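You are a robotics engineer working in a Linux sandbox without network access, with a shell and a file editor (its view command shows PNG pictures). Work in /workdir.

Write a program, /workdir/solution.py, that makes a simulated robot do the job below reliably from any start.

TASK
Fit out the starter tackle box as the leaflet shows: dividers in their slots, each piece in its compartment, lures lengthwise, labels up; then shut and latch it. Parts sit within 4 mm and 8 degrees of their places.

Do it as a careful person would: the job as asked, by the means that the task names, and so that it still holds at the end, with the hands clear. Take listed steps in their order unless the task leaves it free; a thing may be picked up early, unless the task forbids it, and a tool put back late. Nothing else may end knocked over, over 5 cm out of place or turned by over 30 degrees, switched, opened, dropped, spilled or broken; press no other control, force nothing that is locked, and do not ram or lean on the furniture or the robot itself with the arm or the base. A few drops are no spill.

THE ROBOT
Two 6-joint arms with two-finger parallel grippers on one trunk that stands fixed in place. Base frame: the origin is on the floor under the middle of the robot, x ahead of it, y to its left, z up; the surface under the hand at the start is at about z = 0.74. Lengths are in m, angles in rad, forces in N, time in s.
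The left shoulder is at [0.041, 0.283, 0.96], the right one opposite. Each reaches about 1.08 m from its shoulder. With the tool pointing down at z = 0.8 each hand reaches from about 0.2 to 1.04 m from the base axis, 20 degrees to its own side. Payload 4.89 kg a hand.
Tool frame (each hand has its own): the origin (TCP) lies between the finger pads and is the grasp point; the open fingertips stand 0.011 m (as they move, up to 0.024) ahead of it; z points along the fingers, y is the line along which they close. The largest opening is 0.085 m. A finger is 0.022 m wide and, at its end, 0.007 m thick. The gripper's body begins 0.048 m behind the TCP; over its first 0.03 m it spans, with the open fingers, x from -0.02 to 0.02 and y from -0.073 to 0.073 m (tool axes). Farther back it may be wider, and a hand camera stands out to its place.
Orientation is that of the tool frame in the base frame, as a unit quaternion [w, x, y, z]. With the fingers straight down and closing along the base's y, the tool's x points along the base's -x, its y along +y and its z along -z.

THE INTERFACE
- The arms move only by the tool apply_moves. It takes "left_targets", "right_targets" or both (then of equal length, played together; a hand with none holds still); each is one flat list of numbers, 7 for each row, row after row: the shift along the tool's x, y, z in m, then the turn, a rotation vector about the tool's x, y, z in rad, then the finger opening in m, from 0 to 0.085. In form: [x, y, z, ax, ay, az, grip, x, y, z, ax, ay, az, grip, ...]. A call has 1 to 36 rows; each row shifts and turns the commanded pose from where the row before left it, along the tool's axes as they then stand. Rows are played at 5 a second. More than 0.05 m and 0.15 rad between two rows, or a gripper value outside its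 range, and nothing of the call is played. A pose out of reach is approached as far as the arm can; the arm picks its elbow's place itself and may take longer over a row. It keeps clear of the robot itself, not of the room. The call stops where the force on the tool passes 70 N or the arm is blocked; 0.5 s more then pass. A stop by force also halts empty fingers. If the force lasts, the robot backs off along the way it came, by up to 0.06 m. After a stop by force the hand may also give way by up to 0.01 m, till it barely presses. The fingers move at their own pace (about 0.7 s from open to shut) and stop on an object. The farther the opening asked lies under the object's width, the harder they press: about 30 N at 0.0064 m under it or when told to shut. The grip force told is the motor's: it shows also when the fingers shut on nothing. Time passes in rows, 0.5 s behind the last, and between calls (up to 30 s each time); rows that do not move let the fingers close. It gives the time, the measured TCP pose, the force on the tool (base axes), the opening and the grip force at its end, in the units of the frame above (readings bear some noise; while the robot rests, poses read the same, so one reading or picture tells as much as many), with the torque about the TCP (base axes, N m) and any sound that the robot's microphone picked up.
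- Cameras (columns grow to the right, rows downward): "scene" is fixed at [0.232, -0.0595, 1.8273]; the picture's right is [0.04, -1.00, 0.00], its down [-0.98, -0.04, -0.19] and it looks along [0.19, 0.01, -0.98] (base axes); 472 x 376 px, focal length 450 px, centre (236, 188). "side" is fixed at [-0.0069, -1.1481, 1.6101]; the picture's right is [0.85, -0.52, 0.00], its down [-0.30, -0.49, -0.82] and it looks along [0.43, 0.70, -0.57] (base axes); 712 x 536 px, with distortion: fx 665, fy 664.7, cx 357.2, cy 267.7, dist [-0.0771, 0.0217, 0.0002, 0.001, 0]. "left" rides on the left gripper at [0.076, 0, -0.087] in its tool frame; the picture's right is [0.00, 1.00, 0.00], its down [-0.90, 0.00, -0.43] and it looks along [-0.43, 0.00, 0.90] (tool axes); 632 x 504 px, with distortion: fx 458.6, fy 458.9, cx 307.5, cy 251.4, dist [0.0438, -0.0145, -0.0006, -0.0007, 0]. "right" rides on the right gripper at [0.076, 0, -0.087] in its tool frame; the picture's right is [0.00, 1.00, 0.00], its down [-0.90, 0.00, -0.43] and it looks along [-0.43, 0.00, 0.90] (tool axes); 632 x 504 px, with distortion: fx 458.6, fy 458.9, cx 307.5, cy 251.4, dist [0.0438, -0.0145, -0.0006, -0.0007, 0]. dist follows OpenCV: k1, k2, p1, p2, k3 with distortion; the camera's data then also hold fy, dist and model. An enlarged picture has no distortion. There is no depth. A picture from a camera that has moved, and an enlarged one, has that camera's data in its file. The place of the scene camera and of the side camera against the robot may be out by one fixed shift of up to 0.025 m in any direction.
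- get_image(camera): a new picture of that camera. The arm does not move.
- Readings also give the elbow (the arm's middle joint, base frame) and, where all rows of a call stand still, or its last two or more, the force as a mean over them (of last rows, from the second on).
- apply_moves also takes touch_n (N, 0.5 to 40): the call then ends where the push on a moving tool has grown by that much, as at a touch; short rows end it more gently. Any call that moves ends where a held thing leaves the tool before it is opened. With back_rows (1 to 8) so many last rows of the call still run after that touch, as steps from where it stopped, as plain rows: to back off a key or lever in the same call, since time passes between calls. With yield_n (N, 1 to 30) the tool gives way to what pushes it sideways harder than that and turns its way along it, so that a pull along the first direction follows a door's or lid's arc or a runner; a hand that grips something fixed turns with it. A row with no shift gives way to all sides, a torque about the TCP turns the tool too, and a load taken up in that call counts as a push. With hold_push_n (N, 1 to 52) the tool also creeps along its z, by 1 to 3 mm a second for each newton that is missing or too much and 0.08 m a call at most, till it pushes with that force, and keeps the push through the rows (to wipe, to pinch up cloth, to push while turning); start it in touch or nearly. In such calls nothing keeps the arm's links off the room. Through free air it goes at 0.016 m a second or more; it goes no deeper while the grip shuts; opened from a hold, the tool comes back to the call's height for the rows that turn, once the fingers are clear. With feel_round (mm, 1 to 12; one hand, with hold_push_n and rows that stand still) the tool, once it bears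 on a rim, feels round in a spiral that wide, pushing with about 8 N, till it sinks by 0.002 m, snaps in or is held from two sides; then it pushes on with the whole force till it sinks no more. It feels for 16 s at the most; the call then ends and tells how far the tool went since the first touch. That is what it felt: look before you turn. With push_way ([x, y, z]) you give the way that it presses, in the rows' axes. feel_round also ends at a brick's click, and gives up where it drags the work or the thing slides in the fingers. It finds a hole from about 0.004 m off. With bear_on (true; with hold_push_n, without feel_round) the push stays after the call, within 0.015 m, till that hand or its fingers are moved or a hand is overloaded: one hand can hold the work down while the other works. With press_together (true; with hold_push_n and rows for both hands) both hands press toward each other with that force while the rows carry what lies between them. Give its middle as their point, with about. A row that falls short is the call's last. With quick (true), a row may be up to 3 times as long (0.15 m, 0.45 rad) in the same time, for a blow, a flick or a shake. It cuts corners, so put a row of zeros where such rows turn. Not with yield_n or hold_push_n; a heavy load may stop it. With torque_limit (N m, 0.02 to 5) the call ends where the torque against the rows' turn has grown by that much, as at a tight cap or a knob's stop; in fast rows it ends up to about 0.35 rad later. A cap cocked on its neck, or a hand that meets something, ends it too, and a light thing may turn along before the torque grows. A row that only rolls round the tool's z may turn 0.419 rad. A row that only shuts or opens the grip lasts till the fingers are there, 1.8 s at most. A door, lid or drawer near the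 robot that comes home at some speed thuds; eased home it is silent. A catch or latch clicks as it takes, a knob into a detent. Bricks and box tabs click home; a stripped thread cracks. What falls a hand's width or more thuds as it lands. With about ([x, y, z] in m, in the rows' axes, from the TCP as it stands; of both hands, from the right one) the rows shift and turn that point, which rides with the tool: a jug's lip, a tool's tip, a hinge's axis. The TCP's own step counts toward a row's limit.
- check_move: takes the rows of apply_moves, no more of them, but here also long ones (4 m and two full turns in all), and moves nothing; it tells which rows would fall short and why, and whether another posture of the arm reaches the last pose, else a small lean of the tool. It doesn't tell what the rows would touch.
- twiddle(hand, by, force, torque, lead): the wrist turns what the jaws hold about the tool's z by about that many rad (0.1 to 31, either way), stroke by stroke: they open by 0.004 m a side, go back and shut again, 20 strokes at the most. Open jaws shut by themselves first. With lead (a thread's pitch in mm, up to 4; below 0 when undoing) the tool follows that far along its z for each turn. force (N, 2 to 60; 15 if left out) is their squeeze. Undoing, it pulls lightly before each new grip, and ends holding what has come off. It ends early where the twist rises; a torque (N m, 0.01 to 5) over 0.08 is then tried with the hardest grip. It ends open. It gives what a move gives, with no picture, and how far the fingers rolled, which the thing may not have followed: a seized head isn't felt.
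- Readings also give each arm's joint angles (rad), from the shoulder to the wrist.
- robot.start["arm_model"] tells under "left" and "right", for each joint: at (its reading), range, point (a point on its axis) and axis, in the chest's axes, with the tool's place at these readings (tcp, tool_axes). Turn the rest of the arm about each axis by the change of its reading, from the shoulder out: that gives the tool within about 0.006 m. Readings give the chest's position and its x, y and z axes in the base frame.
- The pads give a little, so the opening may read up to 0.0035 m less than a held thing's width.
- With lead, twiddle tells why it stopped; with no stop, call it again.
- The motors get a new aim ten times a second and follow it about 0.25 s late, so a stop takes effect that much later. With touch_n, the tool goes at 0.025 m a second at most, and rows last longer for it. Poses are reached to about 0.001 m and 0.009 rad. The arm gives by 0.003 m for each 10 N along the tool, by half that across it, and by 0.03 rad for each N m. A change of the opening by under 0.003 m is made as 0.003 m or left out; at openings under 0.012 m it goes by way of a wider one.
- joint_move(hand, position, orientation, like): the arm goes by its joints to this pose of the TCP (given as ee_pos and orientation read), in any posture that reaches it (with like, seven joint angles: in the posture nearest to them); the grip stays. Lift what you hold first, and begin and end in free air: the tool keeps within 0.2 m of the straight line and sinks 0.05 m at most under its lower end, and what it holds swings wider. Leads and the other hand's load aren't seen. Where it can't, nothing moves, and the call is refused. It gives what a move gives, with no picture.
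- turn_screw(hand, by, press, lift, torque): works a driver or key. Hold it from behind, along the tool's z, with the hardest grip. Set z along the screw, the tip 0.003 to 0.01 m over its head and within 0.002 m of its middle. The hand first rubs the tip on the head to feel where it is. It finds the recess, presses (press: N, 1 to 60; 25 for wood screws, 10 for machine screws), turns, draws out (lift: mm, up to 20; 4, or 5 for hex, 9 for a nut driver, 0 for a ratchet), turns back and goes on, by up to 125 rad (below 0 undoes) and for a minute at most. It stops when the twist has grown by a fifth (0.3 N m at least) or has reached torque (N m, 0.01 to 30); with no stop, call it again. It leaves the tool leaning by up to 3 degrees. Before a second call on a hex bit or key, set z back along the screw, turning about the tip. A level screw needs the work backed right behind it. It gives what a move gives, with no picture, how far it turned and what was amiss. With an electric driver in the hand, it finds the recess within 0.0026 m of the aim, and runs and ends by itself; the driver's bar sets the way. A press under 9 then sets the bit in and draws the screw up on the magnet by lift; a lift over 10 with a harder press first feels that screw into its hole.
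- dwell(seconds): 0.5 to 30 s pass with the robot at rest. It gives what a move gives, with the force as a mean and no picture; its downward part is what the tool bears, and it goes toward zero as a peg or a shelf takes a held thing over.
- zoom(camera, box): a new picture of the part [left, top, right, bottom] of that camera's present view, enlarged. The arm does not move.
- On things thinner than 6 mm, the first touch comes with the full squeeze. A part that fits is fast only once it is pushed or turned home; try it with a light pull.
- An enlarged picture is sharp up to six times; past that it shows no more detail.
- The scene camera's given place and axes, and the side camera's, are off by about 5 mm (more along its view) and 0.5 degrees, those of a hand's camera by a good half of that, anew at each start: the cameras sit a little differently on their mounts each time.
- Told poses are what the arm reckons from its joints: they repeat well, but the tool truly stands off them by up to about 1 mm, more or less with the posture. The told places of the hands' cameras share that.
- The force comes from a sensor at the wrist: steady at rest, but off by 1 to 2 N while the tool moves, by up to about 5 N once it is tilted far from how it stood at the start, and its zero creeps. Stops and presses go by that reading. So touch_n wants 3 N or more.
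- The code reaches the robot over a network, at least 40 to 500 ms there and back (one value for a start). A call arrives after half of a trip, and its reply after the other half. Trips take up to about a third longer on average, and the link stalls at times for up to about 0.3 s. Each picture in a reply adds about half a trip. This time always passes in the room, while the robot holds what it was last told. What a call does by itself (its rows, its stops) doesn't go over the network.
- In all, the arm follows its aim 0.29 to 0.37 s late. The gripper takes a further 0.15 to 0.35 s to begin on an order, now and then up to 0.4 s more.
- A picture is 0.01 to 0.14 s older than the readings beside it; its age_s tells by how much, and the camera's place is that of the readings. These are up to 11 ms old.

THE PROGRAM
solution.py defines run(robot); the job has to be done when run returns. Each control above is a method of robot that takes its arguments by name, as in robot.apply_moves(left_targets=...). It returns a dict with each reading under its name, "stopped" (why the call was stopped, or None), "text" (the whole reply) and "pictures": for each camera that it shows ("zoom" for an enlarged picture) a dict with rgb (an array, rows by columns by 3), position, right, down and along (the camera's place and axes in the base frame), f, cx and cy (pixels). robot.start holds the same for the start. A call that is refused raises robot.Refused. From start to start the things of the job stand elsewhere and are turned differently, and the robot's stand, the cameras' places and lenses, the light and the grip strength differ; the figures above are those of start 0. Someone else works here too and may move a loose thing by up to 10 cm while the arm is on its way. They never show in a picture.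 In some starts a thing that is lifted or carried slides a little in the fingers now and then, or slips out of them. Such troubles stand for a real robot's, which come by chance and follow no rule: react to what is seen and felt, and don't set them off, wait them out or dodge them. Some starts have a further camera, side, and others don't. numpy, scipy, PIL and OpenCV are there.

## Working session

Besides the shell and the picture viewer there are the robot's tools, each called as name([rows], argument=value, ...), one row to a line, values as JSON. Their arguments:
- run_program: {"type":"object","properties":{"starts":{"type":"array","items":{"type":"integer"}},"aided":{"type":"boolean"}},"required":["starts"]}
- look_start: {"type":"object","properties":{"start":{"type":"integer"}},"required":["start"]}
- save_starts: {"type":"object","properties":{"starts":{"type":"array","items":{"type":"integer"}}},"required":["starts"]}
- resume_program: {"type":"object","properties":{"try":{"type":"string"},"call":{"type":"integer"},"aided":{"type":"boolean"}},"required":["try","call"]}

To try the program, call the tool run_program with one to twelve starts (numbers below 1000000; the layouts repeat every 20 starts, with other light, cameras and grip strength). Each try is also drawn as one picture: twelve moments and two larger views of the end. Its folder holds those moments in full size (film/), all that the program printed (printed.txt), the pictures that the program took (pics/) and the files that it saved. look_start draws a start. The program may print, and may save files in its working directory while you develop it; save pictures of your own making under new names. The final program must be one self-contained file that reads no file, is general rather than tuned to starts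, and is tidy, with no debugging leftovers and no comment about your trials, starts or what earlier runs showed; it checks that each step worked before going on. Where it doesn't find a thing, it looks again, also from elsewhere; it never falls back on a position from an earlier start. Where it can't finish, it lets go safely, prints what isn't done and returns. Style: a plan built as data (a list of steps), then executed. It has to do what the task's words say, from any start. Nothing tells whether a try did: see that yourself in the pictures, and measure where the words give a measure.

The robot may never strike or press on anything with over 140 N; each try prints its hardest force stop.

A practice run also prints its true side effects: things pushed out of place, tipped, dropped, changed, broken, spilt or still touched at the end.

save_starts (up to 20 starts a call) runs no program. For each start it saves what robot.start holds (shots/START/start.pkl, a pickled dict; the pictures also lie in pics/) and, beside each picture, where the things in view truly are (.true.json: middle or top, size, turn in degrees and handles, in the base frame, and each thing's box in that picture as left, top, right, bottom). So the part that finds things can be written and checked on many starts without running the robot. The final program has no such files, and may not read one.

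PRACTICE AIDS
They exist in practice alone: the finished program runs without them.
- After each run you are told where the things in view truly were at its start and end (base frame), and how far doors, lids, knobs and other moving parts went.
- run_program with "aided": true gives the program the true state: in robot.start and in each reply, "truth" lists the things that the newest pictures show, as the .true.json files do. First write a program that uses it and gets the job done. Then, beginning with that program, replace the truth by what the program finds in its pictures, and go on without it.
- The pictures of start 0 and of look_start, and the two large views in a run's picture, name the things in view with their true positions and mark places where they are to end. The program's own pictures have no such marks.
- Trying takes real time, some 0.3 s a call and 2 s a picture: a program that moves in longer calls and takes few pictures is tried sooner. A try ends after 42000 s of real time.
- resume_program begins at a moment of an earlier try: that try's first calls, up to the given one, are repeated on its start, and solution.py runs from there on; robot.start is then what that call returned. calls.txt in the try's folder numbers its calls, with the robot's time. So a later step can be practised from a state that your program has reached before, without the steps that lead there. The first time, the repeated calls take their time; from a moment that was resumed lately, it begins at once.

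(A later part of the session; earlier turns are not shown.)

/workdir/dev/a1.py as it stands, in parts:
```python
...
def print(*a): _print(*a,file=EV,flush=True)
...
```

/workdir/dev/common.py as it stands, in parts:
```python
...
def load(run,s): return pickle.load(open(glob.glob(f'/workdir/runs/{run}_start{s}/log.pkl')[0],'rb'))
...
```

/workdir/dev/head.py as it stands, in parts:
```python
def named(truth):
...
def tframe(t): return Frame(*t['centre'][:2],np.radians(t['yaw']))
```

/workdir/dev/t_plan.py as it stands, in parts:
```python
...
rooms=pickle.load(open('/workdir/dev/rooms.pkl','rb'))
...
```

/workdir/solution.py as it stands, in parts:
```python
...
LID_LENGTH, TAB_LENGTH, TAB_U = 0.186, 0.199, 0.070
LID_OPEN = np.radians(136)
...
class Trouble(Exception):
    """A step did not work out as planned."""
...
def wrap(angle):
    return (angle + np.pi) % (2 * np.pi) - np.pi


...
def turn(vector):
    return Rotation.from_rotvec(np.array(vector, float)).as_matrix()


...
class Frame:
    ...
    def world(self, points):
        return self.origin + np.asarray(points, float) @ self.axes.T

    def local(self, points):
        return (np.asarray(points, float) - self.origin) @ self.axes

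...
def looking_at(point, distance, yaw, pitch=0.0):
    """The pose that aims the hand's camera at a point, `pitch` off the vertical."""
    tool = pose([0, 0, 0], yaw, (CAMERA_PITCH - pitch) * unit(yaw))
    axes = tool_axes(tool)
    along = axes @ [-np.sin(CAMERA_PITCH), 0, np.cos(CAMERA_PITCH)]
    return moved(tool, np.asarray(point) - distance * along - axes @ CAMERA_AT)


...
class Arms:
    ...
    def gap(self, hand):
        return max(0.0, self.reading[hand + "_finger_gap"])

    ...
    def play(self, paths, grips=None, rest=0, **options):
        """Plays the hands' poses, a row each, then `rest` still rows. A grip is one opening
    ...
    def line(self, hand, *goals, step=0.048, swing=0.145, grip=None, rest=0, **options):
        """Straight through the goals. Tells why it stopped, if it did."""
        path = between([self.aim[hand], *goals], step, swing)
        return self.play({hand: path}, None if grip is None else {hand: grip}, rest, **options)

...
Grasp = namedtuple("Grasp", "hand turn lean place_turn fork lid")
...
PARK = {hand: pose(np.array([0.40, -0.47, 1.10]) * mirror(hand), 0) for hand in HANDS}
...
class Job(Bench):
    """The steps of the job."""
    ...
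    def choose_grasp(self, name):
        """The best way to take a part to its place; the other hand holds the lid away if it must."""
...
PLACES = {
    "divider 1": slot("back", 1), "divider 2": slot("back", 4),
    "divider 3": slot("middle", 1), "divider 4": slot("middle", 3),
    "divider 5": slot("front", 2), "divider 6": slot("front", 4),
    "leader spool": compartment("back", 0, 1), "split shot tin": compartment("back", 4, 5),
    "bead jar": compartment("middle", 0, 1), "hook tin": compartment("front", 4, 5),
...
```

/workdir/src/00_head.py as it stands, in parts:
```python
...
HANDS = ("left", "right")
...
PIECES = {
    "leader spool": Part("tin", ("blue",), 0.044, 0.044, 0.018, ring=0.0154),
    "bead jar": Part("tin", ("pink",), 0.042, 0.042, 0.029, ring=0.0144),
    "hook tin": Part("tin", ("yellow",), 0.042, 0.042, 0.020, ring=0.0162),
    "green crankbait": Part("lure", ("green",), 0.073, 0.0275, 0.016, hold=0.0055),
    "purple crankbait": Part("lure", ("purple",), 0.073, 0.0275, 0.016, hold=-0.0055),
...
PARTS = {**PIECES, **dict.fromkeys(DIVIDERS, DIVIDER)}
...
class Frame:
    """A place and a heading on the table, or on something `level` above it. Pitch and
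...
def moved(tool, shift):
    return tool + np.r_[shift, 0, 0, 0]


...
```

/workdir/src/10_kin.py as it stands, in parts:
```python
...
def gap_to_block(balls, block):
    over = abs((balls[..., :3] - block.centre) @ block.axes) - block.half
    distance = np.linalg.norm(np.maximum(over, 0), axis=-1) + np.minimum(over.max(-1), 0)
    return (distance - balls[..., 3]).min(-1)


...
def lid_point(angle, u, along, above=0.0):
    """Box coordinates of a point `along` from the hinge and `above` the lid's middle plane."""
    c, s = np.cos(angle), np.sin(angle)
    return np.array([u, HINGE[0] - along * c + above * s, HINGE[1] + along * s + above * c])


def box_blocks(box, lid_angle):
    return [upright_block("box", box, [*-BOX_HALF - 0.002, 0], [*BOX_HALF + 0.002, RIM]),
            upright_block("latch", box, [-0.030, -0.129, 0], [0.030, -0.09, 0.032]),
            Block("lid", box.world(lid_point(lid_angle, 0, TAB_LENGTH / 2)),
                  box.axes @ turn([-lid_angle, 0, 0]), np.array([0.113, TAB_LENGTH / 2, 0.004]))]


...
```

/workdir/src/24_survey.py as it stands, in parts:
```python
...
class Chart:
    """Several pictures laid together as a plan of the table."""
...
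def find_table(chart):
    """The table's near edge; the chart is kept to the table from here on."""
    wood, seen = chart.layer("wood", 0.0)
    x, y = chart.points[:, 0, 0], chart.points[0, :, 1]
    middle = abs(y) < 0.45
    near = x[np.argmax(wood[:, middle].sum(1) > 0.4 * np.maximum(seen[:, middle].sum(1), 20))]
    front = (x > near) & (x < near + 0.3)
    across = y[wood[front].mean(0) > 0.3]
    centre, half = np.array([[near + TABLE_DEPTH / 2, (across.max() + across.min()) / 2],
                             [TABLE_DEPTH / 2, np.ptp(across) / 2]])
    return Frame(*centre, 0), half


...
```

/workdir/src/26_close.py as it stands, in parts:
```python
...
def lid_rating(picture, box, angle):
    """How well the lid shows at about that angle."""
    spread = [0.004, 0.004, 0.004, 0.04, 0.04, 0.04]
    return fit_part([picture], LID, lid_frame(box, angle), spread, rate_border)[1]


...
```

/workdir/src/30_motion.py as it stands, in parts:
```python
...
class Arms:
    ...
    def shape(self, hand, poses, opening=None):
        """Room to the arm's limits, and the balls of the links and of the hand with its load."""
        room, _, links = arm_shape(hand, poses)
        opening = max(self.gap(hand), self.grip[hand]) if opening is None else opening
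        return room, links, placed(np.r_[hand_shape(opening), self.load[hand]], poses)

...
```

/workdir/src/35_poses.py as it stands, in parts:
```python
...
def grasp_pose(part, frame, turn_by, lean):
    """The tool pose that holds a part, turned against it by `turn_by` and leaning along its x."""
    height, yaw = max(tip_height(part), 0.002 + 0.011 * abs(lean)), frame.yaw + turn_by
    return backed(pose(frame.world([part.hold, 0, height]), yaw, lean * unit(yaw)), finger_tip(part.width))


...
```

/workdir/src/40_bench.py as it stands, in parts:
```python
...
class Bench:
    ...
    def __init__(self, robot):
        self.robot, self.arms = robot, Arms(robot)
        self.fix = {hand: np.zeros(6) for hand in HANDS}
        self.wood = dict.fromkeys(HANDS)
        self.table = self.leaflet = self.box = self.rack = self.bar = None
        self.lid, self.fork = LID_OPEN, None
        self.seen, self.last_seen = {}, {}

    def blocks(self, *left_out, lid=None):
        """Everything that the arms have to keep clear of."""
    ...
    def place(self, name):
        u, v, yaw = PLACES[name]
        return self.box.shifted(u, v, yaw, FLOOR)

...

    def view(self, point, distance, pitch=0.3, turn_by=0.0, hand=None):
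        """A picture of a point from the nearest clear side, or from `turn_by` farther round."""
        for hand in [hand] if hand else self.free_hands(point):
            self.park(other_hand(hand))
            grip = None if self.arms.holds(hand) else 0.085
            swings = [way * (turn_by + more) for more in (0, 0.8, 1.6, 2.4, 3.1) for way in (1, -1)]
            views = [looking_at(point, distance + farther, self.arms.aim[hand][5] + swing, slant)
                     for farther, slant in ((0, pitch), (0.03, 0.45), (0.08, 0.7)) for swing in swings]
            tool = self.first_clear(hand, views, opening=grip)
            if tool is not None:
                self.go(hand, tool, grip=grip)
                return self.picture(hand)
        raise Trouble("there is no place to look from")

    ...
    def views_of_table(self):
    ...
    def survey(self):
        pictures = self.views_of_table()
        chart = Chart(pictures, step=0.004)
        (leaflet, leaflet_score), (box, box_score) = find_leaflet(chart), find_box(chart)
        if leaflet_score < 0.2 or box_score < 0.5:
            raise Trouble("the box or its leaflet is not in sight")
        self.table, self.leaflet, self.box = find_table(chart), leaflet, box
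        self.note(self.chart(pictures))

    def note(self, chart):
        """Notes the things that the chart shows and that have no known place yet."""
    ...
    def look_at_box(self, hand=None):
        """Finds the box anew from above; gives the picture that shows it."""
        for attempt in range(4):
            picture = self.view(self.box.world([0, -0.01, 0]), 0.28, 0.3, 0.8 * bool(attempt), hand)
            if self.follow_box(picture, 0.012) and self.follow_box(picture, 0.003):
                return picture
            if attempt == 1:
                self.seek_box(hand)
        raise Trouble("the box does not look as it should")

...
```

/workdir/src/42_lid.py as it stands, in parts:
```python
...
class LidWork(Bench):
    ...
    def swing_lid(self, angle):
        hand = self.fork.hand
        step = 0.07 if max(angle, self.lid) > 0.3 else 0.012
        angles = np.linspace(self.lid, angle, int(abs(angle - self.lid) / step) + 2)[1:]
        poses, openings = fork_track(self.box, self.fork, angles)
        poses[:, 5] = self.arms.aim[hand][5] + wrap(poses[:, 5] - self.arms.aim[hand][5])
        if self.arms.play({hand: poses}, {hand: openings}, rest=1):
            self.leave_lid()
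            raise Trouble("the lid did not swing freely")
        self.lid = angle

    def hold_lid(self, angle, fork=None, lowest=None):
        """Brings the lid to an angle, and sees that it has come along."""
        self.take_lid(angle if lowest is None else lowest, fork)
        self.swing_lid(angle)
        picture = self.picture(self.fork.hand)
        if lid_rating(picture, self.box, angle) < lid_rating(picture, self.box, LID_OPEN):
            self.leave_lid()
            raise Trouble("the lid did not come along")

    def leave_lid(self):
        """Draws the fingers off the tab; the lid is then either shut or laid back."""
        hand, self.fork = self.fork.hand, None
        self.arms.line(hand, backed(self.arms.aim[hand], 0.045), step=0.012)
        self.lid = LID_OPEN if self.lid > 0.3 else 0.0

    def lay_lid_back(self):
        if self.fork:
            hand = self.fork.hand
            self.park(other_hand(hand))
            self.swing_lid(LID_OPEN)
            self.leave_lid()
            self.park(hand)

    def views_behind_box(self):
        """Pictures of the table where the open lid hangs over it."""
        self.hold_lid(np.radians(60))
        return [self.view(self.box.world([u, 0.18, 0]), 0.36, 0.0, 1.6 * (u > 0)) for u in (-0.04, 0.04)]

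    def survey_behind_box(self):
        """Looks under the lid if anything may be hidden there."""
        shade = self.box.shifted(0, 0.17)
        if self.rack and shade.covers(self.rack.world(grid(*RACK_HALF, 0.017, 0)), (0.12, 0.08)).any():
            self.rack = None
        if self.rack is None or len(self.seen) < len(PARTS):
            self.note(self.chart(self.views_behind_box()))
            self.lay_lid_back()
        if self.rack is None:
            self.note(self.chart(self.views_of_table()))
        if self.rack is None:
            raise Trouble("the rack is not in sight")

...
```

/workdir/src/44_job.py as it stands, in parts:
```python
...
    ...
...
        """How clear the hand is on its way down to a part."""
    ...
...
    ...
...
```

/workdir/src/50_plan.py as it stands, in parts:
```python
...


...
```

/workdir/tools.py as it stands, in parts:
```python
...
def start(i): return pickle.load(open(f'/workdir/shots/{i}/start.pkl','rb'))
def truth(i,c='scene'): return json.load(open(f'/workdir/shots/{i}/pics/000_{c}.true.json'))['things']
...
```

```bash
        backer, behind = other_hand(hand), moved(backing, 0.005 * self.box.axes[:, 1])
        self.park(hand)
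        self.go(backer, moved(behind, [0, 0, 0.04]), grip=0.07, rest=0)
        try:
            self.arms.line(backer, behind, backing, step=0.005, touch_n=4)
            self.press_latch(hand, track)
        finally:
            self.arms.line(backer, behind, moved(behind, [0, 0, 0.06]))
        if not is_latched(self.look_at_box(hand), self.box):
            raise Trouble("the latch has not taken")


E
cat > src/44_job.py <<'E'
# ---------------------------------------------------------------- stowing the parts

class Job(LidWork):
    """Takes the parts to their places."""

    def __init__(self, robot):
        super().__init__(robot)
        self.grasp = None
        self.failed = []

    def search(self, name):
        """Finds a part that is not where it was: near that place first, then everywhere."""
        last = self.last_seen.get(name)
        if last and (self.examine(name, last) or self.pick_out(name, self.views_of(last.origin, 0.38))):
            return
        found = self.pick_out(name, self.views_of_table()) or self.pick_out(name, self.views_behind_box())
        self.lay_lid_back()
        if not found:
            raise Trouble(f"the {name} is nowhere to be seen")

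    # ------------------------------------------------------------ choosing a grasp

    def opening(self, name):
        part = PARTS[name]
        return part.width + 0.005 if self.in_box(self.seen[name]) else open_width(part)

    def gap_along(self, hand, tool, rises, blocks, opening, partner=None):
        """How clear the hand is, of things and of its own limits, at heights over a pose."""
        poses = np.array([moved(tool, [0, 0, rise]) for rise in rises])
        partner = PARK[other_hand(hand)] if partner is None else partner
        gap = self.arms.clearance(hand, poses, blocks, opening, partner).min()
        return min(gap, 0.02, 0.13 * arm_shape(hand, poses)[0].min())

    def grasp_gap(self, grasp, with_route=False):
        """How clear the hand is on its way down to a part."""
        name, hand, frame = grasp.name, grasp.hand, self.seen[grasp.name]
        tool = grasp_pose(PARTS[name], frame, grasp.turn, grasp.lean)
        partner = fork_track(self.box, grasp.fork, [grasp.lid])[0][0] if grasp.fork else PARK[other_hand(hand)]
        blocks = self.blocks(lid=grasp.lid)
        if with_route and not self.arms.route(hand, moved(tool, [0, 0, HOVER]), blocks, self.opening(name), partner):
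            return 0.0
        left_out, slack = [name, "table", "rack" if self.ground(frame) == RACK_TOP else None], 0.0
        if self.in_box(frame):
            blocks += wall_blocks(self.box) + [part_block(*entry) for entry in self.seen.items()]
            left_out, slack = [*left_out, "box"], 0.005
        blocks = [block for block in blocks if block.name not in left_out]
        return slack + self.gap_along(hand, tool, (0, 0.035, HOVER), blocks, self.opening(name), partner)

    def release_gaps(self, grasp):
        """How clear the hand is over the part's place, for each turn that it may have there."""
        part, gaps = PARTS[grasp.name], {}
        blocks = self.blocks(grasp.name, "table", "box", "latch", lid=LID_OPEN)
        for turn_by in place_turns(part, grasp.turn, grasp.lean):
            tool = grasp_pose(part, self.place(grasp.name), turn_by, grasp.lean)
            gaps[turn_by] = self.gap_along(grasp.hand, tool, (0.025, 0.05, 0.11), blocks, release_width(part))
        return gaps

    def choose_grasp(self, name, to_place=True):
        """The best way to take a part, if any; the other hand holds the lid away if it must."""
        turns, options = ALL_ROUND if PARTS[name].kind in ("tin", "ball") else (0, np.pi), []
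        for hand, lean in product(HANDS, LEANS):
            grasps = [Grasp(name, hand, turn_by, lean) for turn_by in turns]
            gaps = [max(self.release_gaps(grasp).values(), default=0) if to_place else 0.01
                    for grasp in grasps[:2]]
            for grasp, gap in zip(grasps, gaps * 6):
                merit = gap - 0.07 * abs(lean) - 0.01 * self.seen[name].xy[1] * mirror(hand)[1]
                if gap > 0.002:
                    options.append((merit - 0.02 * self.failed.count(grasp[:4]), grasp))
        for angle in (None, *np.radians([60, 45, 30])):
            grasps = options
            if angle:
                forks = {hand: self.forks([other_hand(hand)], angle)[:4] for hand in HANDS}
                grasps = [(merit, grasp._replace(fork=fork, lid=angle))
                          for merit, grasp in options for fork in forks[grasp.hand]]
            rated = [(self.grasp_gap(grasp), merit, grasp) for merit, grasp in grasps]
            rated.sort(key=lambda entry: -entry[0] - entry[1])
            for grasp in [grasp for gap, _, grasp in rated if gap > 0.004][:8]:
                if self.grasp_gap(grasp, with_route=True):
                    return grasp
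        return None

    # ------------------------------------------------------------ picking

    def over(self, grasp, rise):
        tool = grasp_pose(PARTS[grasp.name], self.seen[grasp.name], grasp.turn, grasp.lean)
        return unwound(grasp.hand, moved(tool, [0, 0, rise]))

    def aim_at(self, grasp, reach):
        """Corrects the part's pose from where the hand is."""
        name, before = grasp.name, self.seen[grasp.name]
        if not self.locate(name, [self.picture(grasp.hand)], before, reach):
            self.arms.line(grasp.hand, self.over(grasp, HOVER))
            self.lose(name, before)
            raise Trouble(f"the {name} is no longer where it was")
        if abs(wrap(self.seen[name].yaw - before.yaw)) > 0.5:
            raise Trouble(f"the {name} lies the other way round")

    def close_in(self, grasp):
        """Brings the open fingers to just over a part. A divider shows best from the side."""
        hand, part, opening = grasp.hand, PARTS[grasp.name], self.opening(grasp.name)
        hover = self.over(grasp, HOVER)
        offsets = list(product((0.03, 0), (0.03, -0.03))) if part is DIVIDER else []
        lookout = self.first_clear(hand, [moved(hover, spin(hover[5]) @ [*offset, 0]) for offset in offsets])
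        self.go(hand, hover if lookout is None else lookout, grip=opening)
        self.aim_at(grasp, 0.014)
        above = max(part.height + 0.006, (RIM + 0.004) * self.in_box(self.seen[grasp.name])) - tip_height(part)
        self.arms.line(hand, self.over(grasp, 0.05), self.over(grasp, above), rest=2)
        if part is not DIVIDER:
            self.aim_at(grasp, 0.005)
            self.arms.line(hand, self.over(grasp, above))

    def pick(self, grasp):
        arms, name, hand, part = self.arms, grasp.name, grasp.hand, PARTS[grasp.name]
        if grasp.fork:
            self.hold_lid(grasp.lid, grasp.fork)
        self.park(other_hand(hand))
        self.close_in(grasp)
        down, lifted, hover = (self.over(grasp, rise) for rise in (0, 0.025, HOVER))
        if arms.line(hand, down, step=0.005, touch_n=4) and arms.aim[hand][2] > down[2] + 0.002:
            arms.line(hand, hover, step=0.01)
            self.failed.append(grasp[:4])
            raise Trouble(f"the fingers met something beside the {name}")
        arms.set_grip(hand, part.width - 0.008)
        arms.line(hand, lifted, step=0.008)
        arms.line(hand, hover, step=0.02, rest=1)
        self.lose(name, self.seen[name])
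        if not arms.holds(hand):
            raise Trouble(f"the {name} has not come along")
        self.grasp, arms.load[hand] = grasp, load_shape(part, grasp.turn, grasp.lean)
        self.lay_lid_back()

    def check_load(self):
        """Notes it if the part is no longer between the fingers."""
        if self.grasp and not self.arms.holds(self.grasp.hand):
            name, hand = self.grasp[:2]
            below = Frame(*self.arms.aim[hand][:2], self.arms.aim[hand][5])
            self.lose(name, below.shifted(0, 0, 0, self.ground(below)))
            self.grasp, self.arms.load[hand] = None, np.zeros((0, 4))
            raise Trouble(f"the {name} has slipped out")

    # ------------------------------------------------------------ putting

    def release(self, frame):
        name, hand = self.grasp[:2]
        self.arms.set_grip(hand, release_width(PARTS[name]))
        self.grasp, self.arms.load[hand], self.seen[name] = None, np.zeros((0, 4)), frame

    def put(self):
        """Lowers the held part into its place and lets go once it is down."""
        arms, grasp = self.arms, self.grasp
        name, hand, part = grasp.name, grasp.hand, PARTS[grasp.name]
        above, drop = RIM + 0.008 - FLOOR, drop_height(part, grasp.lean)

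        def over(turn_by, rise):
            return unwound(hand, moved(grasp_pose(part, self.place(name), turn_by, grasp.lean), [0, 0, rise]))

        self.park(other_hand(hand))
        load, arms.load[hand] = arms.load[hand], np.zeros((0, 4))
        gaps, arms.load[hand] = self.release_gaps(grasp), load
        turns = sorted((turn_by for turn_by in gaps if gaps[turn_by] > 0), key=lambda turn_by:
                       0.001 * abs(over(turn_by, 0)[5] - arms.aim[hand][5]) - gaps[turn_by])
        turn_by = next((turn_by for turn_by in turns
                        if arms.route(hand, over(turn_by, above + 0.05), self.blocks())), None)
        if turn_by is None:
            self.set_aside()
            raise Trouble(f"the {hand} hand cannot take the {name} to its place")
        self.go(hand, over(turn_by, above + 0.05))
        if not self.follow_box(self.picture(hand)):
            self.look_at_box(hand)
            self.go(hand, over(turn_by, above + 0.05))
        arms.line(hand, over(turn_by, above), step=0.025, rest=2)
        self.check_load()
        arms.line(hand, over(turn_by, drop - 0.0003), step=0.004, touch_n=3 if part is DIVIDER else 5)
        if part is DIVIDER and (arms.measured(hand) - over(turn_by, 0))[2] > 0.002:
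            arms.feel_in(hand)
            self.follow_box(self.picture(hand))
        self.check_load()
        across, _, short = (arms.measured(hand) - over(turn_by, drop))[:3] @ self.box.axes
        if short > 0.009 or abs(across) > 0.003:
            arms.rise(hand, above - drop - short, step=0.007)
            raise Trouble(f"the {name} does not go into its place")
        self.release(self.place(name))
        arms.rise(hand, max(above - drop - 0.004, 0.01), step=0.007)
        arms.rise(hand, 0.04)

    def set_aside(self):
        """Sets the held part down on a free spot in the middle of the table."""
        grasp, part = self.grasp, PARTS[self.grasp.name]
        points = self.table[0].world(grid(*self.table[1] - 0.07, 0.03, 0.02)).reshape(-1, 3)
        balls = np.c_[points, np.zeros(len(points))][:, None]
        room = np.min([gap_to_block(balls, block) for block in self.blocks("table")], axis=0)
        points = sorted(points[room > 0.075], key=lambda point: np.hypot(point[0] - 0.5, point[1]))
        for point, yaw in product(points[:60], ALL_ROUND[::3]):
            frame = Frame(*point[:2], yaw)
            down = unwound(grasp.hand, grasp_pose(part, frame, grasp.turn, grasp.lean))
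            if self.first_clear(grasp.hand, [moved(down, [0, 0, 0.03])]) is not None:
                self.go(grasp.hand, moved(down, [0, 0, 0.03]))
                self.arms.line(grasp.hand, down, step=0.005, touch_n=4)
                self.release(frame)
                self.arms.rise(grasp.hand, 0.05, step=0.012)
                return
        raise Trouble(f"there is no free spot for the {grasp.name}")

    # ------------------------------------------------------------ putting right

    def touch_down(self, point, yaws):
        """Lowers the shut fingers till they touch at about that point. Gives the hand, and
        how far over the point it stopped."""
        blocks = self.blocks("box")
        for hand in self.free_hands(point):
            self.park(other_hand(hand))
            tools = [unwound(hand, fingertip_pose(point, yaw, lean)) for lean in LEANS for yaw in yaws]
            tools.sort(key=lambda tool: abs(tool[5] - self.arms.aim[hand][5]) + 40 * np.hypot(*tool[3:5]))
            for tool in tools:
                above = moved(tool, [0, 0, TABLE + RIM + 0.015 - point[2]])
                if (self.gap_along(hand, tool, (0, 0.04), blocks, 0.0) > 0.004
                        and self.first_clear(hand, [above], opening=0.0) is not None):
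                    self.arms.set_grip(hand, 0.0)
                    self.go(hand, above, rest=1)
                    self.arms.line(hand, moved(tool, [0, 0, -0.005]), step=0.003, touch_n=3)
                    return hand, (self.arms.measured(hand) - tool)[2]
        raise Trouble("no hand can reach into the box there")

    def feel_divider(self, name):
        """A seated divider's top is just under the rim."""
        place = self.place(name)
        hand, height = self.touch_down(place.world([0, 0.003, DIVIDER.height]), place.yaw + ALL_ROUND[::6])
        if height > 0.002:
            before = self.arms.measured(hand)[2]
            self.arms.rise(hand, -height, step=0.002, touch_n=12)
            height += self.arms.measured(hand)[2] - before
        self.arms.rise(hand, 0.04)
        if abs(height) > 0.0035:
            self.lose(name, place)
            raise Trouble(f"the {name} does not stand in its slot")

    def misfit(self, name):
        """The shift that would bring a piece to its place, and how far it is turned from it."""
        part, frame, place = PARTS[name], self.seen[name], self.place(name)
        if part.kind != "lure":
            return np.r_[place.xy - frame.xy, 0], 0.0
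        # A lure may lie on either side, with its hooks one way or the other.
        shifts = [np.r_[place.xy - frame.shifted(0, v).xy, 0] for v in (0, 2 * LURE_AXIS)]
        return min(shifts, key=np.linalg.norm), abs(wrap(frame.yaw - place.yaw))

    def near_place(self, name):
        shift, turned = self.misfit(name)
        return self.seen[name].upright and np.linalg.norm(shift) < 0.024 and turned < 0.12

    def slide_home(self, name):
        """Checks a piece in its compartment, and draws it to the middle with the fingertips."""
        part = PARTS[name]
        for _ in range(4):
            if not (self.examine(name, self.seen[name]) and self.near_place(name)):
                break
            shift, _ = self.misfit(name)
            if np.linalg.norm(shift) < 0.0028:
                return
            top = self.seen[name].world([0, LURE_AXIS * (part.kind == "lure"), part.height])
            hand, _ = self.touch_down(top + shift * 0.002 / np.linalg.norm(shift), self.box.yaw + ALL_ROUND[::3])
            pressed = moved(self.arms.aim[hand], [0, 0, -0.0012])
            # A ball rolls half as far as the fingers go.
            self.arms.line(hand, pressed, moved(pressed, shift * (1.7 if part.kind == "ball" else 1)), step=0.001)
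            self.arms.rise(hand, 0.01, step=0.003)
            self.arms.rise(hand, 0.04)
            self.seen[name] = self.place(name)
        raise Trouble(f"the {name} does not sit in its place")

    def stow(self, name):
        """Takes a part from wherever it is to its place."""
        if self.grasp is None:
            if name not in self.seen:
                self.search(name)
            if not self.near_place(name):
                grasp = self.choose_grasp(name) or self.choose_grasp(name, to_place=False)
                if grasp is None:
                    raise Trouble(f"no hand can take the {name}")
                self.pick(grasp)
        if self.grasp:
            self.put()
        (self.slide_home if name in PIECES else self.feel_divider)(name)

    # ------------------------------------------------------------ carrying out a step

    def attempt(self, step):
        """Carries out a step, trying again after trouble; tells whether it is done."""
        for _ in range(TRIES):
            try:
                self.check_load()
                self.lay_lid_back()
                getattr(self, step.action)(*step.arguments)
                return True
            except (Trouble, self.robot.Refused) as trouble:
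                print(f"{describe(step)}: {trouble}")
        self.let_go()
        return False

    def let_go(self):
        """Lays the lid back, sets down what is held and takes the hands away."""
        for action in (self.check_load, self.lay_lid_back, lambda: self.grasp and self.set_aside(),
                       *(lambda hand=hand: self.box and self.park(hand) for hand in HANDS)):
            try:
                action()
            except (Trouble, self.robot.Refused) as trouble:
                print(f"while letting go: {trouble}")


E
python - <<'E'
def sub(p,a,b):
    s=open(p).read(); assert a in s,(p,a); open(p,'w').write(s.replace(a,b))
sub('/workdir/src/35_poses.py','''def part_block(name, frame):
    half = np.array([PARTS[name].length, PARTS[name].width]) / 2
''','''def footprint(name):
    return np.array([PARTS[name].length, PARTS[name].width]) / 2


def part_block(name, frame):
    half = footprint(name)
''')
p='/workdir/src/50_plan.py'; s=open(p).read()
s=s[:s.index('PLAN = ')]+'''Step = namedtuple("Step", "action arguments", defaults=[()])
TRIES, ROUNDS = 4, 3

# Stage after stage; within a stage the order is free, so a step that fails comes again later.
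PLAN = [
    [Step("survey")],
    [Step("calibrate", (hand,)) for hand in HANDS],
    [Step("survey_behind_box")],
    [Step("stow", (name,)) for name in DIVIDERS],
    [Step("stow", (name,)) for name in PLACES if name in PIECES],
    # Stowing a piece that is in its place only checks it once more.
    [Step("stow", (name,)) for name in PLACES if name in PIECES],
    [Step("shut_lid")],
    [Step("latch")],
]


def describe(step):
    return " ".join([step.action.replace("_", " "), *step.arguments])


def run(robot):
    job = Job(robot)
    for number, steps in enumerate(PLAN):
        for _ in range(ROUNDS):
            steps = [step for step in steps if not job.attempt(step)]
        if steps:
            undone = dict.fromkeys(map(describe, sum(PLAN[number + 1:], steps)))
            print("Not done:", ", ".join(undone))
            return
    job.let_go()
    print("The box is fitted out, shut and latched.")
'''
open(p,'w').write(s)
E
python dev/t_lid.py | cut -c1-100
cat > dev/t_plan.py <<'E'
exec(open('/workdir/dev/common.py').read())
rooms=pickle.load(open('/workdir/dev/rooms.pkl','rb'))
class R: start=tools.start(0)
for s in sorted(rooms):
    if len(sys.argv)>1 and str(s) not in sys.argv[1:]: continue
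    T=named(tools.truth(s)); j=Job(R); j.arms.aim=dict(PARK); e,l=rooms[s]
    j.table=(Frame(e+.345,0,0),np.array([.345,.6])); j.leaflet=Frame(*l); j.box=tframe(T['box'])
    for n in PARTS:
        j.seen[n]=tframe(T[n]).shifted(0,0,np.pi/2,RACK_FLOOR) if 'div' in n else tframe(T[n])
    j.rack=Frame(*np.mean([j.seen[n].xy for n in DIVIDERS],0),j.seen['divider 1'].yaw-np.pi/2)
    t=time.time(); print(s,end=': ')
    for n in PLACES:
        g=j.choose_grasp(n); print(g.hand[0]+('%+.2f'%g.lean if g.lean else '')+('F%.0f'%np.degrees(g.lid) if g.fork else '') if g else 'XXX',end=' ')
        j.seen[n]=j.place(n)
    print(j.forks(HANDS,0)[0][:],end=' '); j.lid=0
    try: print(j.choose_latching()[0],end=' ')
    except Trouble: print('XXX')
    print('%.0fs'%(time.time()-t))
E
python dev/t_plan.py
```

```text
100 [2.4] 0.17/0.32/0.17 [1.0] 0.89/-0.01/0.30 [0.4] 1.00/0.21/0.35 | [1.4 0.6] 0.90 False | [0.6 1.
102 [2.4] 0.08/0.10/-0.05 [1.0] 0.84/-0.04/-0.21 [0.4] 0.99/0.01/-0.01 | [-1.6  1.8] 0.98 False | [-
103 [2.4] 0.33/0.14/0.28 [1.0] 1.00/-0.05/0.06 [0.4] 1.00/-0.02/0.14 | [0.3 0.9] 0.97 False | [-0.1 
104 [2.4] 0.06/0.11/0.10 [1.0] 0.86/0.15/-0.16 [0.4] 0.97/0.20/-0.01 | [-0.5  1.8] 0.99 False | [0.3
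105 [2.4] 0.33/0.19/0.07 [1.0] 0.74/-0.04/-0.09 [0.4] 0.97/-0.09/0.04 | [-1.3 -1.4] 0.92 False | [-0
106 [2.4] 0.33/0.12/-0.00 
107 [2.4] 0.08/0.11/0.07 
108 [2.4] 0.14/0.17/0.02 [1.0] 0.92/0.08/0.45 [0.4] 0.91/0.07/0.60 | None 0.17 None | None 0.33 None
109 [2.4] 0.42/0.24/-0.08 [1.0] 1.00/-0.22/0.35 [0.4] 1.00/-0.20/0.17 | [-1.8  0. ] 0.92 False | [-1
110 [2.4] 0.22/0.17/-0.04 [1.0] 1.00/0.07/-0.11 [0.4] 1.00/0.09/0.61 | [0.7 1.3] 0.96 False | [-0.3 
111 [2.4] 0.00/0.00/0.07 [1.0] 0.33/0.04/0.10 [0.4] 0.88/0.11/0.19 | [-0.7  0.8] 0.90 False | [-1.3 
112 [2.4] 0.25/0.19/-0.00 [1.0] 1.00/-0.03/0.81 [0.4] 1.00/0.00/0.28 | [-0.1  1.1] 0.91 False | [0.5
0: l l l l l l l l l l r r r rF60 r ('right', -1, 0, -0.78, 0.3) left 6s
1: l l-0.15 lF60 lF60 lF60 lF60 l l l l r r r r r ('right', -1, 0, -0.78, 0.0) right 6s
2: l l l l l l l l r l r r r rF60 rF60 ('left', 1, 1, -0.78, 0.3) left 7s
3: l l l l l l l l l l XXX r r r r ('right', -1, 1, -0.78, 0.3) left 6s
4: l l l l l l l l r l r rF60 l r l ('right', -1, 1, -0.78, 0.3) left 6s
5: l l l lF60 lF60 lF60 l-0.35 r l l r r r r r ('right', -1, 0, -0.78, 0.0) right 6s
6: l l l lF60 lF60 lF60 l l+0.15 lF60 l r r l r r ('left', -1, 0, -0.78, 0.3) right 8s
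7: l l+0.15 l+0.35 lF60 lF60 lF60 l l l l r r r r r ('left', -1, 0, -0.78, 0.3) right 6s
8: l l l l l l l l l l r rF60 r r r ('left', -1, 0, -0.5, -0.15) left 5s
9: l l l l l l l l l+0.15 l r r r r r ('right', -1, 0, -0.78, 0.3) right 5s
10: l l l l l l l l l l rF60 r r r rF60 ('right', 1, 1, -0.78, 0.3) left 7s
11: l l l l l l l-0.15 l l l r r r-0.15 r r ('right', 1, 0, -0.78, 0.0) left 5s
12: l l l l l l r l l l XXX l r r rF60 ('right', 1, 0, -0.78, 0.3) right 8s
```

```bash
cd /workdir && cat > v/s.py <<'E'
import sys; sys.argv=['x','99']
exec(open('/workdir/dev/t_plan.py').read())
np.set_printoptions(precision=3)
for s in (3,12):
    T=named(tools.truth(s)); j=Job(R); j.arms.aim=dict(PARK); e,l=rooms[s]
    j.table=(Frame(e+.345,0,0),np.array([.345,.6])); j.leaflet=Frame(*l); j.box=tframe(T['box']); n='popper'
    for m in PIECES:
        j.seen[m]=tframe(T[m])
    print(s,j.box.xy,j.box.yaw,j.seen[n].xy,j.seen[n].yaw)
    for h in HANDS:
      for t in (0,np.pi):
        for lean in (0,.15,-.15):
            g=Grasp(n,h,t,lean); tool=grasp_pose(PARTS[n],j.place(n),t,lean); P=np.array([moved(tool,[0,0,r]) for r in (.025,.05,.11)]); room,links,tl=j.arms.shape(h,P,.028)
            w=min((gap_to_block(np.concatenate([links,tl],1),b).min(),b.name) for b in j.blocks('table','box','latch'))
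            print(h,round(t),lean,'rel %.3f'%max(j.release_gaps(g).values()),w[1],'room %.2f'%room.min(),'grasp %.3f'%j.grasp_gap(g))
E
python v/s.py
```

```text
3 [ 0.584 -0.101] -2.426007660272118 [ 0.566 -0.285] 3.01941960595019
left 0 0 rel 0.002 lid room 0.65 grasp -0.029
left 0 0.15 rel 0.002 lid room 0.64 grasp -0.022
left 0 -0.15 rel 0.002 lid room 0.64 grasp -0.032
left 3 0 rel 0.002 lid room 0.65 grasp -0.022
left 3 0.15 rel 0.002 lid room 0.64 grasp -0.032
left 3 -0.15 rel 0.002 lid room 0.64 grasp -0.008
right 0 0 rel 0.002 lid room 0.29 grasp -0.167
right 0 0.15 rel 0.002 lid room 0.32 grasp -0.158
right 0 -0.15 rel 0.002 lid room 0.26 grasp -0.178
right 3 0 rel 0.002 lid room 0.65 grasp -0.022
right 3 0.15 rel 0.002 lid room 0.65 grasp -0.032
right 3 -0.15 rel 0.002 lid room 0.65 grasp -0.008
12 [ 0.549 -0.091] 1.3788101090755203 [ 0.31  -0.475] -2.4609142453120048
left 0 0 rel 0.002 lid room 0.65 grasp -0.400
left 0 0.15 rel 0.002 lid room 0.64 grasp -0.400
left 0 -0.15 rel 0.002 lid room 0.64 grasp -0.185
left 3 0 rel 0.002 lid room 0.65 grasp -0.400
left 3 0.15 rel 0.002 lid room 0.64 grasp -0.185
left 3 -0.15 rel 0.002 lid room 0.64 grasp -0.400
right 0 0 rel 0.002 lid room 0.65 grasp -0.188
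right 0 0.15 rel 0.002 lid room 0.64 grasp -0.253
right 0 -0.15 rel 0.002 lid room 0.64 grasp -0.113
right 3 0 rel 0.002 lid room 0.65 grasp -0.188
right 3 0.15 rel 0.002 lid room 0.64 grasp -0.113
right 3 -0.15 rel 0.002 lid room 0.64 grasp -0.253
```

```bash
cd /workdir && python - <<'E'
def sub(p,a,b):
    s=open(p).read(); assert a in s,(p,a); open(p,'w').write(s.replace(a,b))
sub('src/10_kin.py','''lid_point(lid_angle, 0, TAB_LENGTH / 2)),
                  box.axes @ turn([-lid_angle, 0, 0]), np.array([0.113, TAB_LENGTH / 2, 0.004]))]''','''lid_point(lid_angle, 0, TAB_LENGTH / 2 + 0.008)),
                  box.axes @ turn([-lid_angle, 0, 0]), np.array([0.113, TAB_LENGTH / 2 - 0.008, 0.004]))]''')
p='src/42_lid.py'
sub(p,'''        if self.arms.play({hand: poses}, {hand: openings}, rest=1):
            self.leave_lid()
            raise Trouble("the lid did not swing freely")
        self.lid = angle
''','''        stopped = self.arms.play({hand: poses}, {hand: openings}, rest=1)
        self.lid = angles[np.linalg.norm((poses - self.arms.aim[hand])[:, :3], axis=1).argmin()]
        if stopped:
            raise Trouble("the lid did not swing freely")
''')
sub(p,'''        picture = self.picture(self.fork.hand)
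        if lid_rating(picture, self.box, angle) < lid_rating(picture, self.box, LID_OPEN):
            self.leave_lid()
''','''        if lid_rating(self.picture(self.fork.hand), self.box, angle) < 0.2:
''')
sub('dev/t_plan.py',"g=j.choose_grasp(n); print(","g=j.choose_grasp(n) or print('relay',end='') or j.choose_grasp(n,False); print(")
E
python dev/t_plan.py 3 12; python -c "
import tools
for j in tools.start(0)['arm_model']['right']['joints'] if 'joints' in tools.start(0)['arm_model']['right'] else []: print(j['range'])"
cat > dev/a2.py <<'E'


import pickle, traceback, inspect, builtins
EV=open('events.txt','w')
def print(*a): builtins.print(*a,file=EV,flush=True)
np.set_printoptions(precision=1,suppress=True,linewidth=170)
def named(truth):
    out={}; k=1; c=0
    for t in truth:
        n=t['name']
        if n=='divider': n=f'divider {k}'; k+=1
        elif n=='crankbait': n=('green crankbait','purple crankbait')[c]; c+=1
        elif n.endswith('tackle box'): n='box'
        elif 'sinker' in n: n='sinker'
        out[n]=t
    return out
def tframe(t): return Frame(*t['centre'][:2],np.radians(t['yaw']))
LOG=[]; Plain=Job
class Job(Plain):
    tag=''; truth={}
    def __init__(self,robot):
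        job=self
        class R:
            def __getattr__(s,n): return getattr(robot,n)
            def apply_moves(s,**k):
                r=robot.apply_moves(**k)
                if r['stopped'] and 'as was asked' not in r['stopped']: print('  %.0f STOP'%r['time'],r['stopped'][:110])
                for l in r['text'].split('\n'):
                    if 'heard' in l: print('  %.0f'%r['time'],l)
                return r
            def get_image(s,**k):
                r=robot.get_image(**k); job.raw=r.get('truth',[]); job.truth=named(job.raw); return r
        super().__init__(R())
    def now(self): return '  %.0f'%self.arms.reading['time']
    def picture(self,hand):
        p=super().picture(hand); d=dict(p.data); st=[f.function for f in inspect.stack()[1:6] if f.function not in('view','<listcomp>','views_of')]
        d['rgb']=cv2.imencode('.jpg',d['rgb'][...,::-1],[cv2.IMWRITE_JPEG_QUALITY,95,cv2.IMWRITE_JPEG_SAMPLING_FACTOR,cv2.IMWRITE_JPEG_SAMPLING_FACTOR_444])[1]
        LOG.append(dict(name=st[0],by=st[1],part=self.tag,hand=hand,pic=d,truth=self.raw,tool=p.tool,gap=self.arms.gap(hand),fix=self.fix[hand],load=self.arms.load[hand],wood=p.table,time=self.arms.reading['time'],lid=self.lid,box=self.box and (*self.box.xy,self.box.yaw)))
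        return p
    def attempt(self,step):
        self.tag=step.arguments[0] if step.arguments else step.action; print('%.0f >'%self.arms.reading['time'],describe(step))
        ok=super().attempt(step)
        if 'box' in self.truth and self.tag in PIECES and self.tag in self.truth:
            B=tframe(self.truth['box']); t=self.truth[self.tag]; print('  RESULT',self.tag,(B.local(t['centre'])[:2]-PLACES[self.tag][:2])*1e3,'yaw %.0f tilt %.0f'%(np.degrees(wrap(np.radians(t['yaw'])-B.yaw)),t['tilt']),'boxerr',B.local(self.box.origin)[:2]*1e3)
        if step.action.startswith('survey') and self.box: print('  seen',len(self.seen),'rack',self.rack and self.rack.xy*1e3,'bar',self.bar and self.bar.xy*1e3)
        pickle.dump(dict(table=self.table and (self.table[0].xy,self.table[1]),leaflet=self.leaflet and (*self.leaflet.xy,self.leaflet.yaw)),open('room.pkl','wb'))
        return ok
    def pick(self,g):
        print(self.now(),'pick',g.hand,'lean',g.lean,g.fork and round(np.degrees(g.lid)) or ''); super().pick(g)
    def locate(self,name,pictures,frame,reach):
        ok=super().locate(name,pictures,frame,reach)
        if not ok: print(self.now(),'MISS',name,len(pictures))
        elif name in PIECES and name in self.truth:
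            e=(self.seen[name].xy-self.truth[name]['centre'][:2])*1e3
            if np.linalg.norm(e)>2.5: print(self.now(),'LOCERR',name,e,len(pictures))
        return ok
    def follow_box(self,picture,reach=.005):
        old=self.box; ok=super().follow_box(picture,reach); d=np.linalg.norm(old.xy-self.box.xy)
        if not ok or d>.002: print(self.now(),'BOX',ok,'%.1f'%(d*1e3),inspect.stack()[1].function)
        return ok
    def touch_down(self,point,yaws):
        r=super().touch_down(point,yaws); print(self.now(),'touch %.1f'%(r[1]*1e3),self.misfit(self.tag)[0][:2]*1e3 if self.tag in PIECES else ''); return r
_run=run
def run(robot):
    try: _run(robot)
    except Exception: print(traceback.format_exc()); builtins.print('CRASH')
    pickle.dump(LOG,open('log.pkl','wb'))
E
cat src/*.py dev/a2.py > solution.py && python -c "import solution" && python -m pyflakes solution.py 2>&1 | head
```

```text
3: l l l l l l l l l l r+0.15F45 r r r r ('right', -1, 1, -0.78, 0.3) left 6s
12: l l l l l l r l l l relayr+0.35 l r r rF60 ('right', 1, 0, -0.78, 0.3) right 8s
python3.13: No module named pyflakes
```

```bash
cd /workdir && grep -n -i "touch_n\|0012" dev/p3.py | cut -c1-220; python - <<'E'
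def sub(p,a,b):
    s=open(p).read(); assert a in s,(p,a); open(p,'w').write(s.replace(a,b))
p='src/40_bench.py'
sub(p,'''turn_by=0.0, hand=None):
        """A picture of a point from the nearest clear side, or from `turn_by` farther round."""''','''turn_by=0.0, hand=None, yaw=None):
        """A picture of a point from the clear side that is nearest to `turn_by` off `yaw`,
        or else off the hand's own yaw."""''')
sub(p,'''            views = [looking_at(point, distance + farther, self.arms.aim[hand][5] + swing, slant)''','''            heading = self.arms.aim[hand][5] if yaw is None else yaw
            views = [looking_at(point, distance + farther, heading + swing, slant)''')
sub(p,'''        for attempt in range(4):
            picture = self.view(self.box.world([0, -0.01, 0]), 0.28, 0.3, 0.8 * bool(attempt), hand)''','''        for attempt in range(4):
            from_latch = None if self.lid else self.box.yaw + np.pi / 2
            picture = self.view(self.box.world([0, -0.01, 0]), 0.28, 0.3, 0.6 * (attempt % 2), hand, from_latch)''')
sub(p,'''        self.seen, self.last_seen = {}, {}
''','''        self.seen, self.last_seen, self.overview = {}, {}, []
''')
sub(p,'''        pictures = self.views_of_table()
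        chart = Chart(pictures, step=0.004)''','''        self.overview = self.views_of_table()
        chart = Chart(self.overview, step=0.004)''')
sub(p,'''leaflet, box
        self.note(self.chart(pictures))''','''leaflet, box
        self.note(self.chart(self.overview))''')
p='src/42_lid.py'
sub(p,'''            self.note(self.chart(self.views_behind_box()))
            self.lay_lid_back()
        if self.rack is None:
            self.note(self.chart(self.views_of_table()))
        if self.rack is None:
''','''            self.note(self.chart(self.overview + self.views_behind_box()))
            self.lay_lid_back()
        if self.rack is None:
            self.overview = self.views_of_table()
''')
p='src/44_job.py'
sub(p,'''        load, arms.load[hand] = arms.load[hand], np.zeros((0, 4))
        gaps, arms.load[hand] = self.release_gaps(grasp), load
''','''        gaps = self.release_gaps(grasp)
''')
sub('src/50_plan.py','TRIES, ROUNDS = 4, 3','TRIES, ROUNDS = 5, 2')
sub('src/24_survey.py','''    """The table's near edge; the chart is kept to the table from here on."""''','''    """The middle of the table top, and half its size."""''')
E
cat src/*.py dev/a2.py > solution.py && python -c "import solution"
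```

```text
33:            st=A.line(h,moved(p,[0,0,-.006]),step=.001,touch_n=3)
44:            s0=A.line(h,g,step=.004,touch_n=4); A.set_grip(h,.017); w=A.gap(h)
48:            s1=A.line(h,moved(r,[0,0,-.0005]),step=.004,touch_n=4); dz=(A.measured(h)-r)[2]*1e3
```

```bash
cd /workdir && sed -n 28,38p dev/p3.py | cut -c1-260; python - <<'E'
def sub(p,a,b):
    s=open(p).read(); assert a in s,(p,a); open(p,'w').write(s.replace(a,b))
sub('src/44_job.py','''self.arms.line(hand, moved(tool, [0, 0, -0.005]), step=0.003, touch_n=3)''','''if not self.arms.line(hand, moved(tool, [0, 0, 0.003]), step=0.004, touch_n=3):
                        self.arms.line(hand, moved(tool, [0, 0, -0.005]), step=0.001, touch_n=3)''')
E
cat src/*.py dev/a2.py > solution.py && python -c "import solution"
```

```text
        box=look()
        for more,d in((0,(.004,0)),(0,(-.004,.004)),(.001,(0,-.004)),(.001,(.004,0)),(.003,(-.004,-.004)),(.003,(0,.004))):
            b0=box.local(T[name]['centre'])[:2]; old=box
            p=unwound(h,pose(box.world([*b0,FLOOR+H+finger_tip(0)]),box.yaw+np.pi/2))
            A.line(h,moved(p,[0,0,.03]),moved(p,[0,0,.004]),step=.015,rest=1)
            st=A.line(h,moved(p,[0,0,-.006]),step=.001,touch_n=3)
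            q=moved(A.aim[h],[0,0,-more]); A.line(h,q,rest=2); f=A.force(h)
            A.line(h,moved(q,box.axes[:,:2]@d),step=.001,rest=2); f2=A.force(h)
            A.line(h,moved(A.aim[h],[0,0,.003]),moved(A.aim[h],[0,0,.03]),step=.01); box=look()
            print(name[:4],more,np.array(d)*1e3,bool(st),'dz %.1f'%((q-p)[2]*1e3),f,f2,'moved',(box.local(T[name]['centre'])[:2]-b0)*1e3,'box',old.local(box.origin)[:2]*1e3,T[name]['tilt'])
    A.travel(h,PARK[h],blocks); h='right'
```

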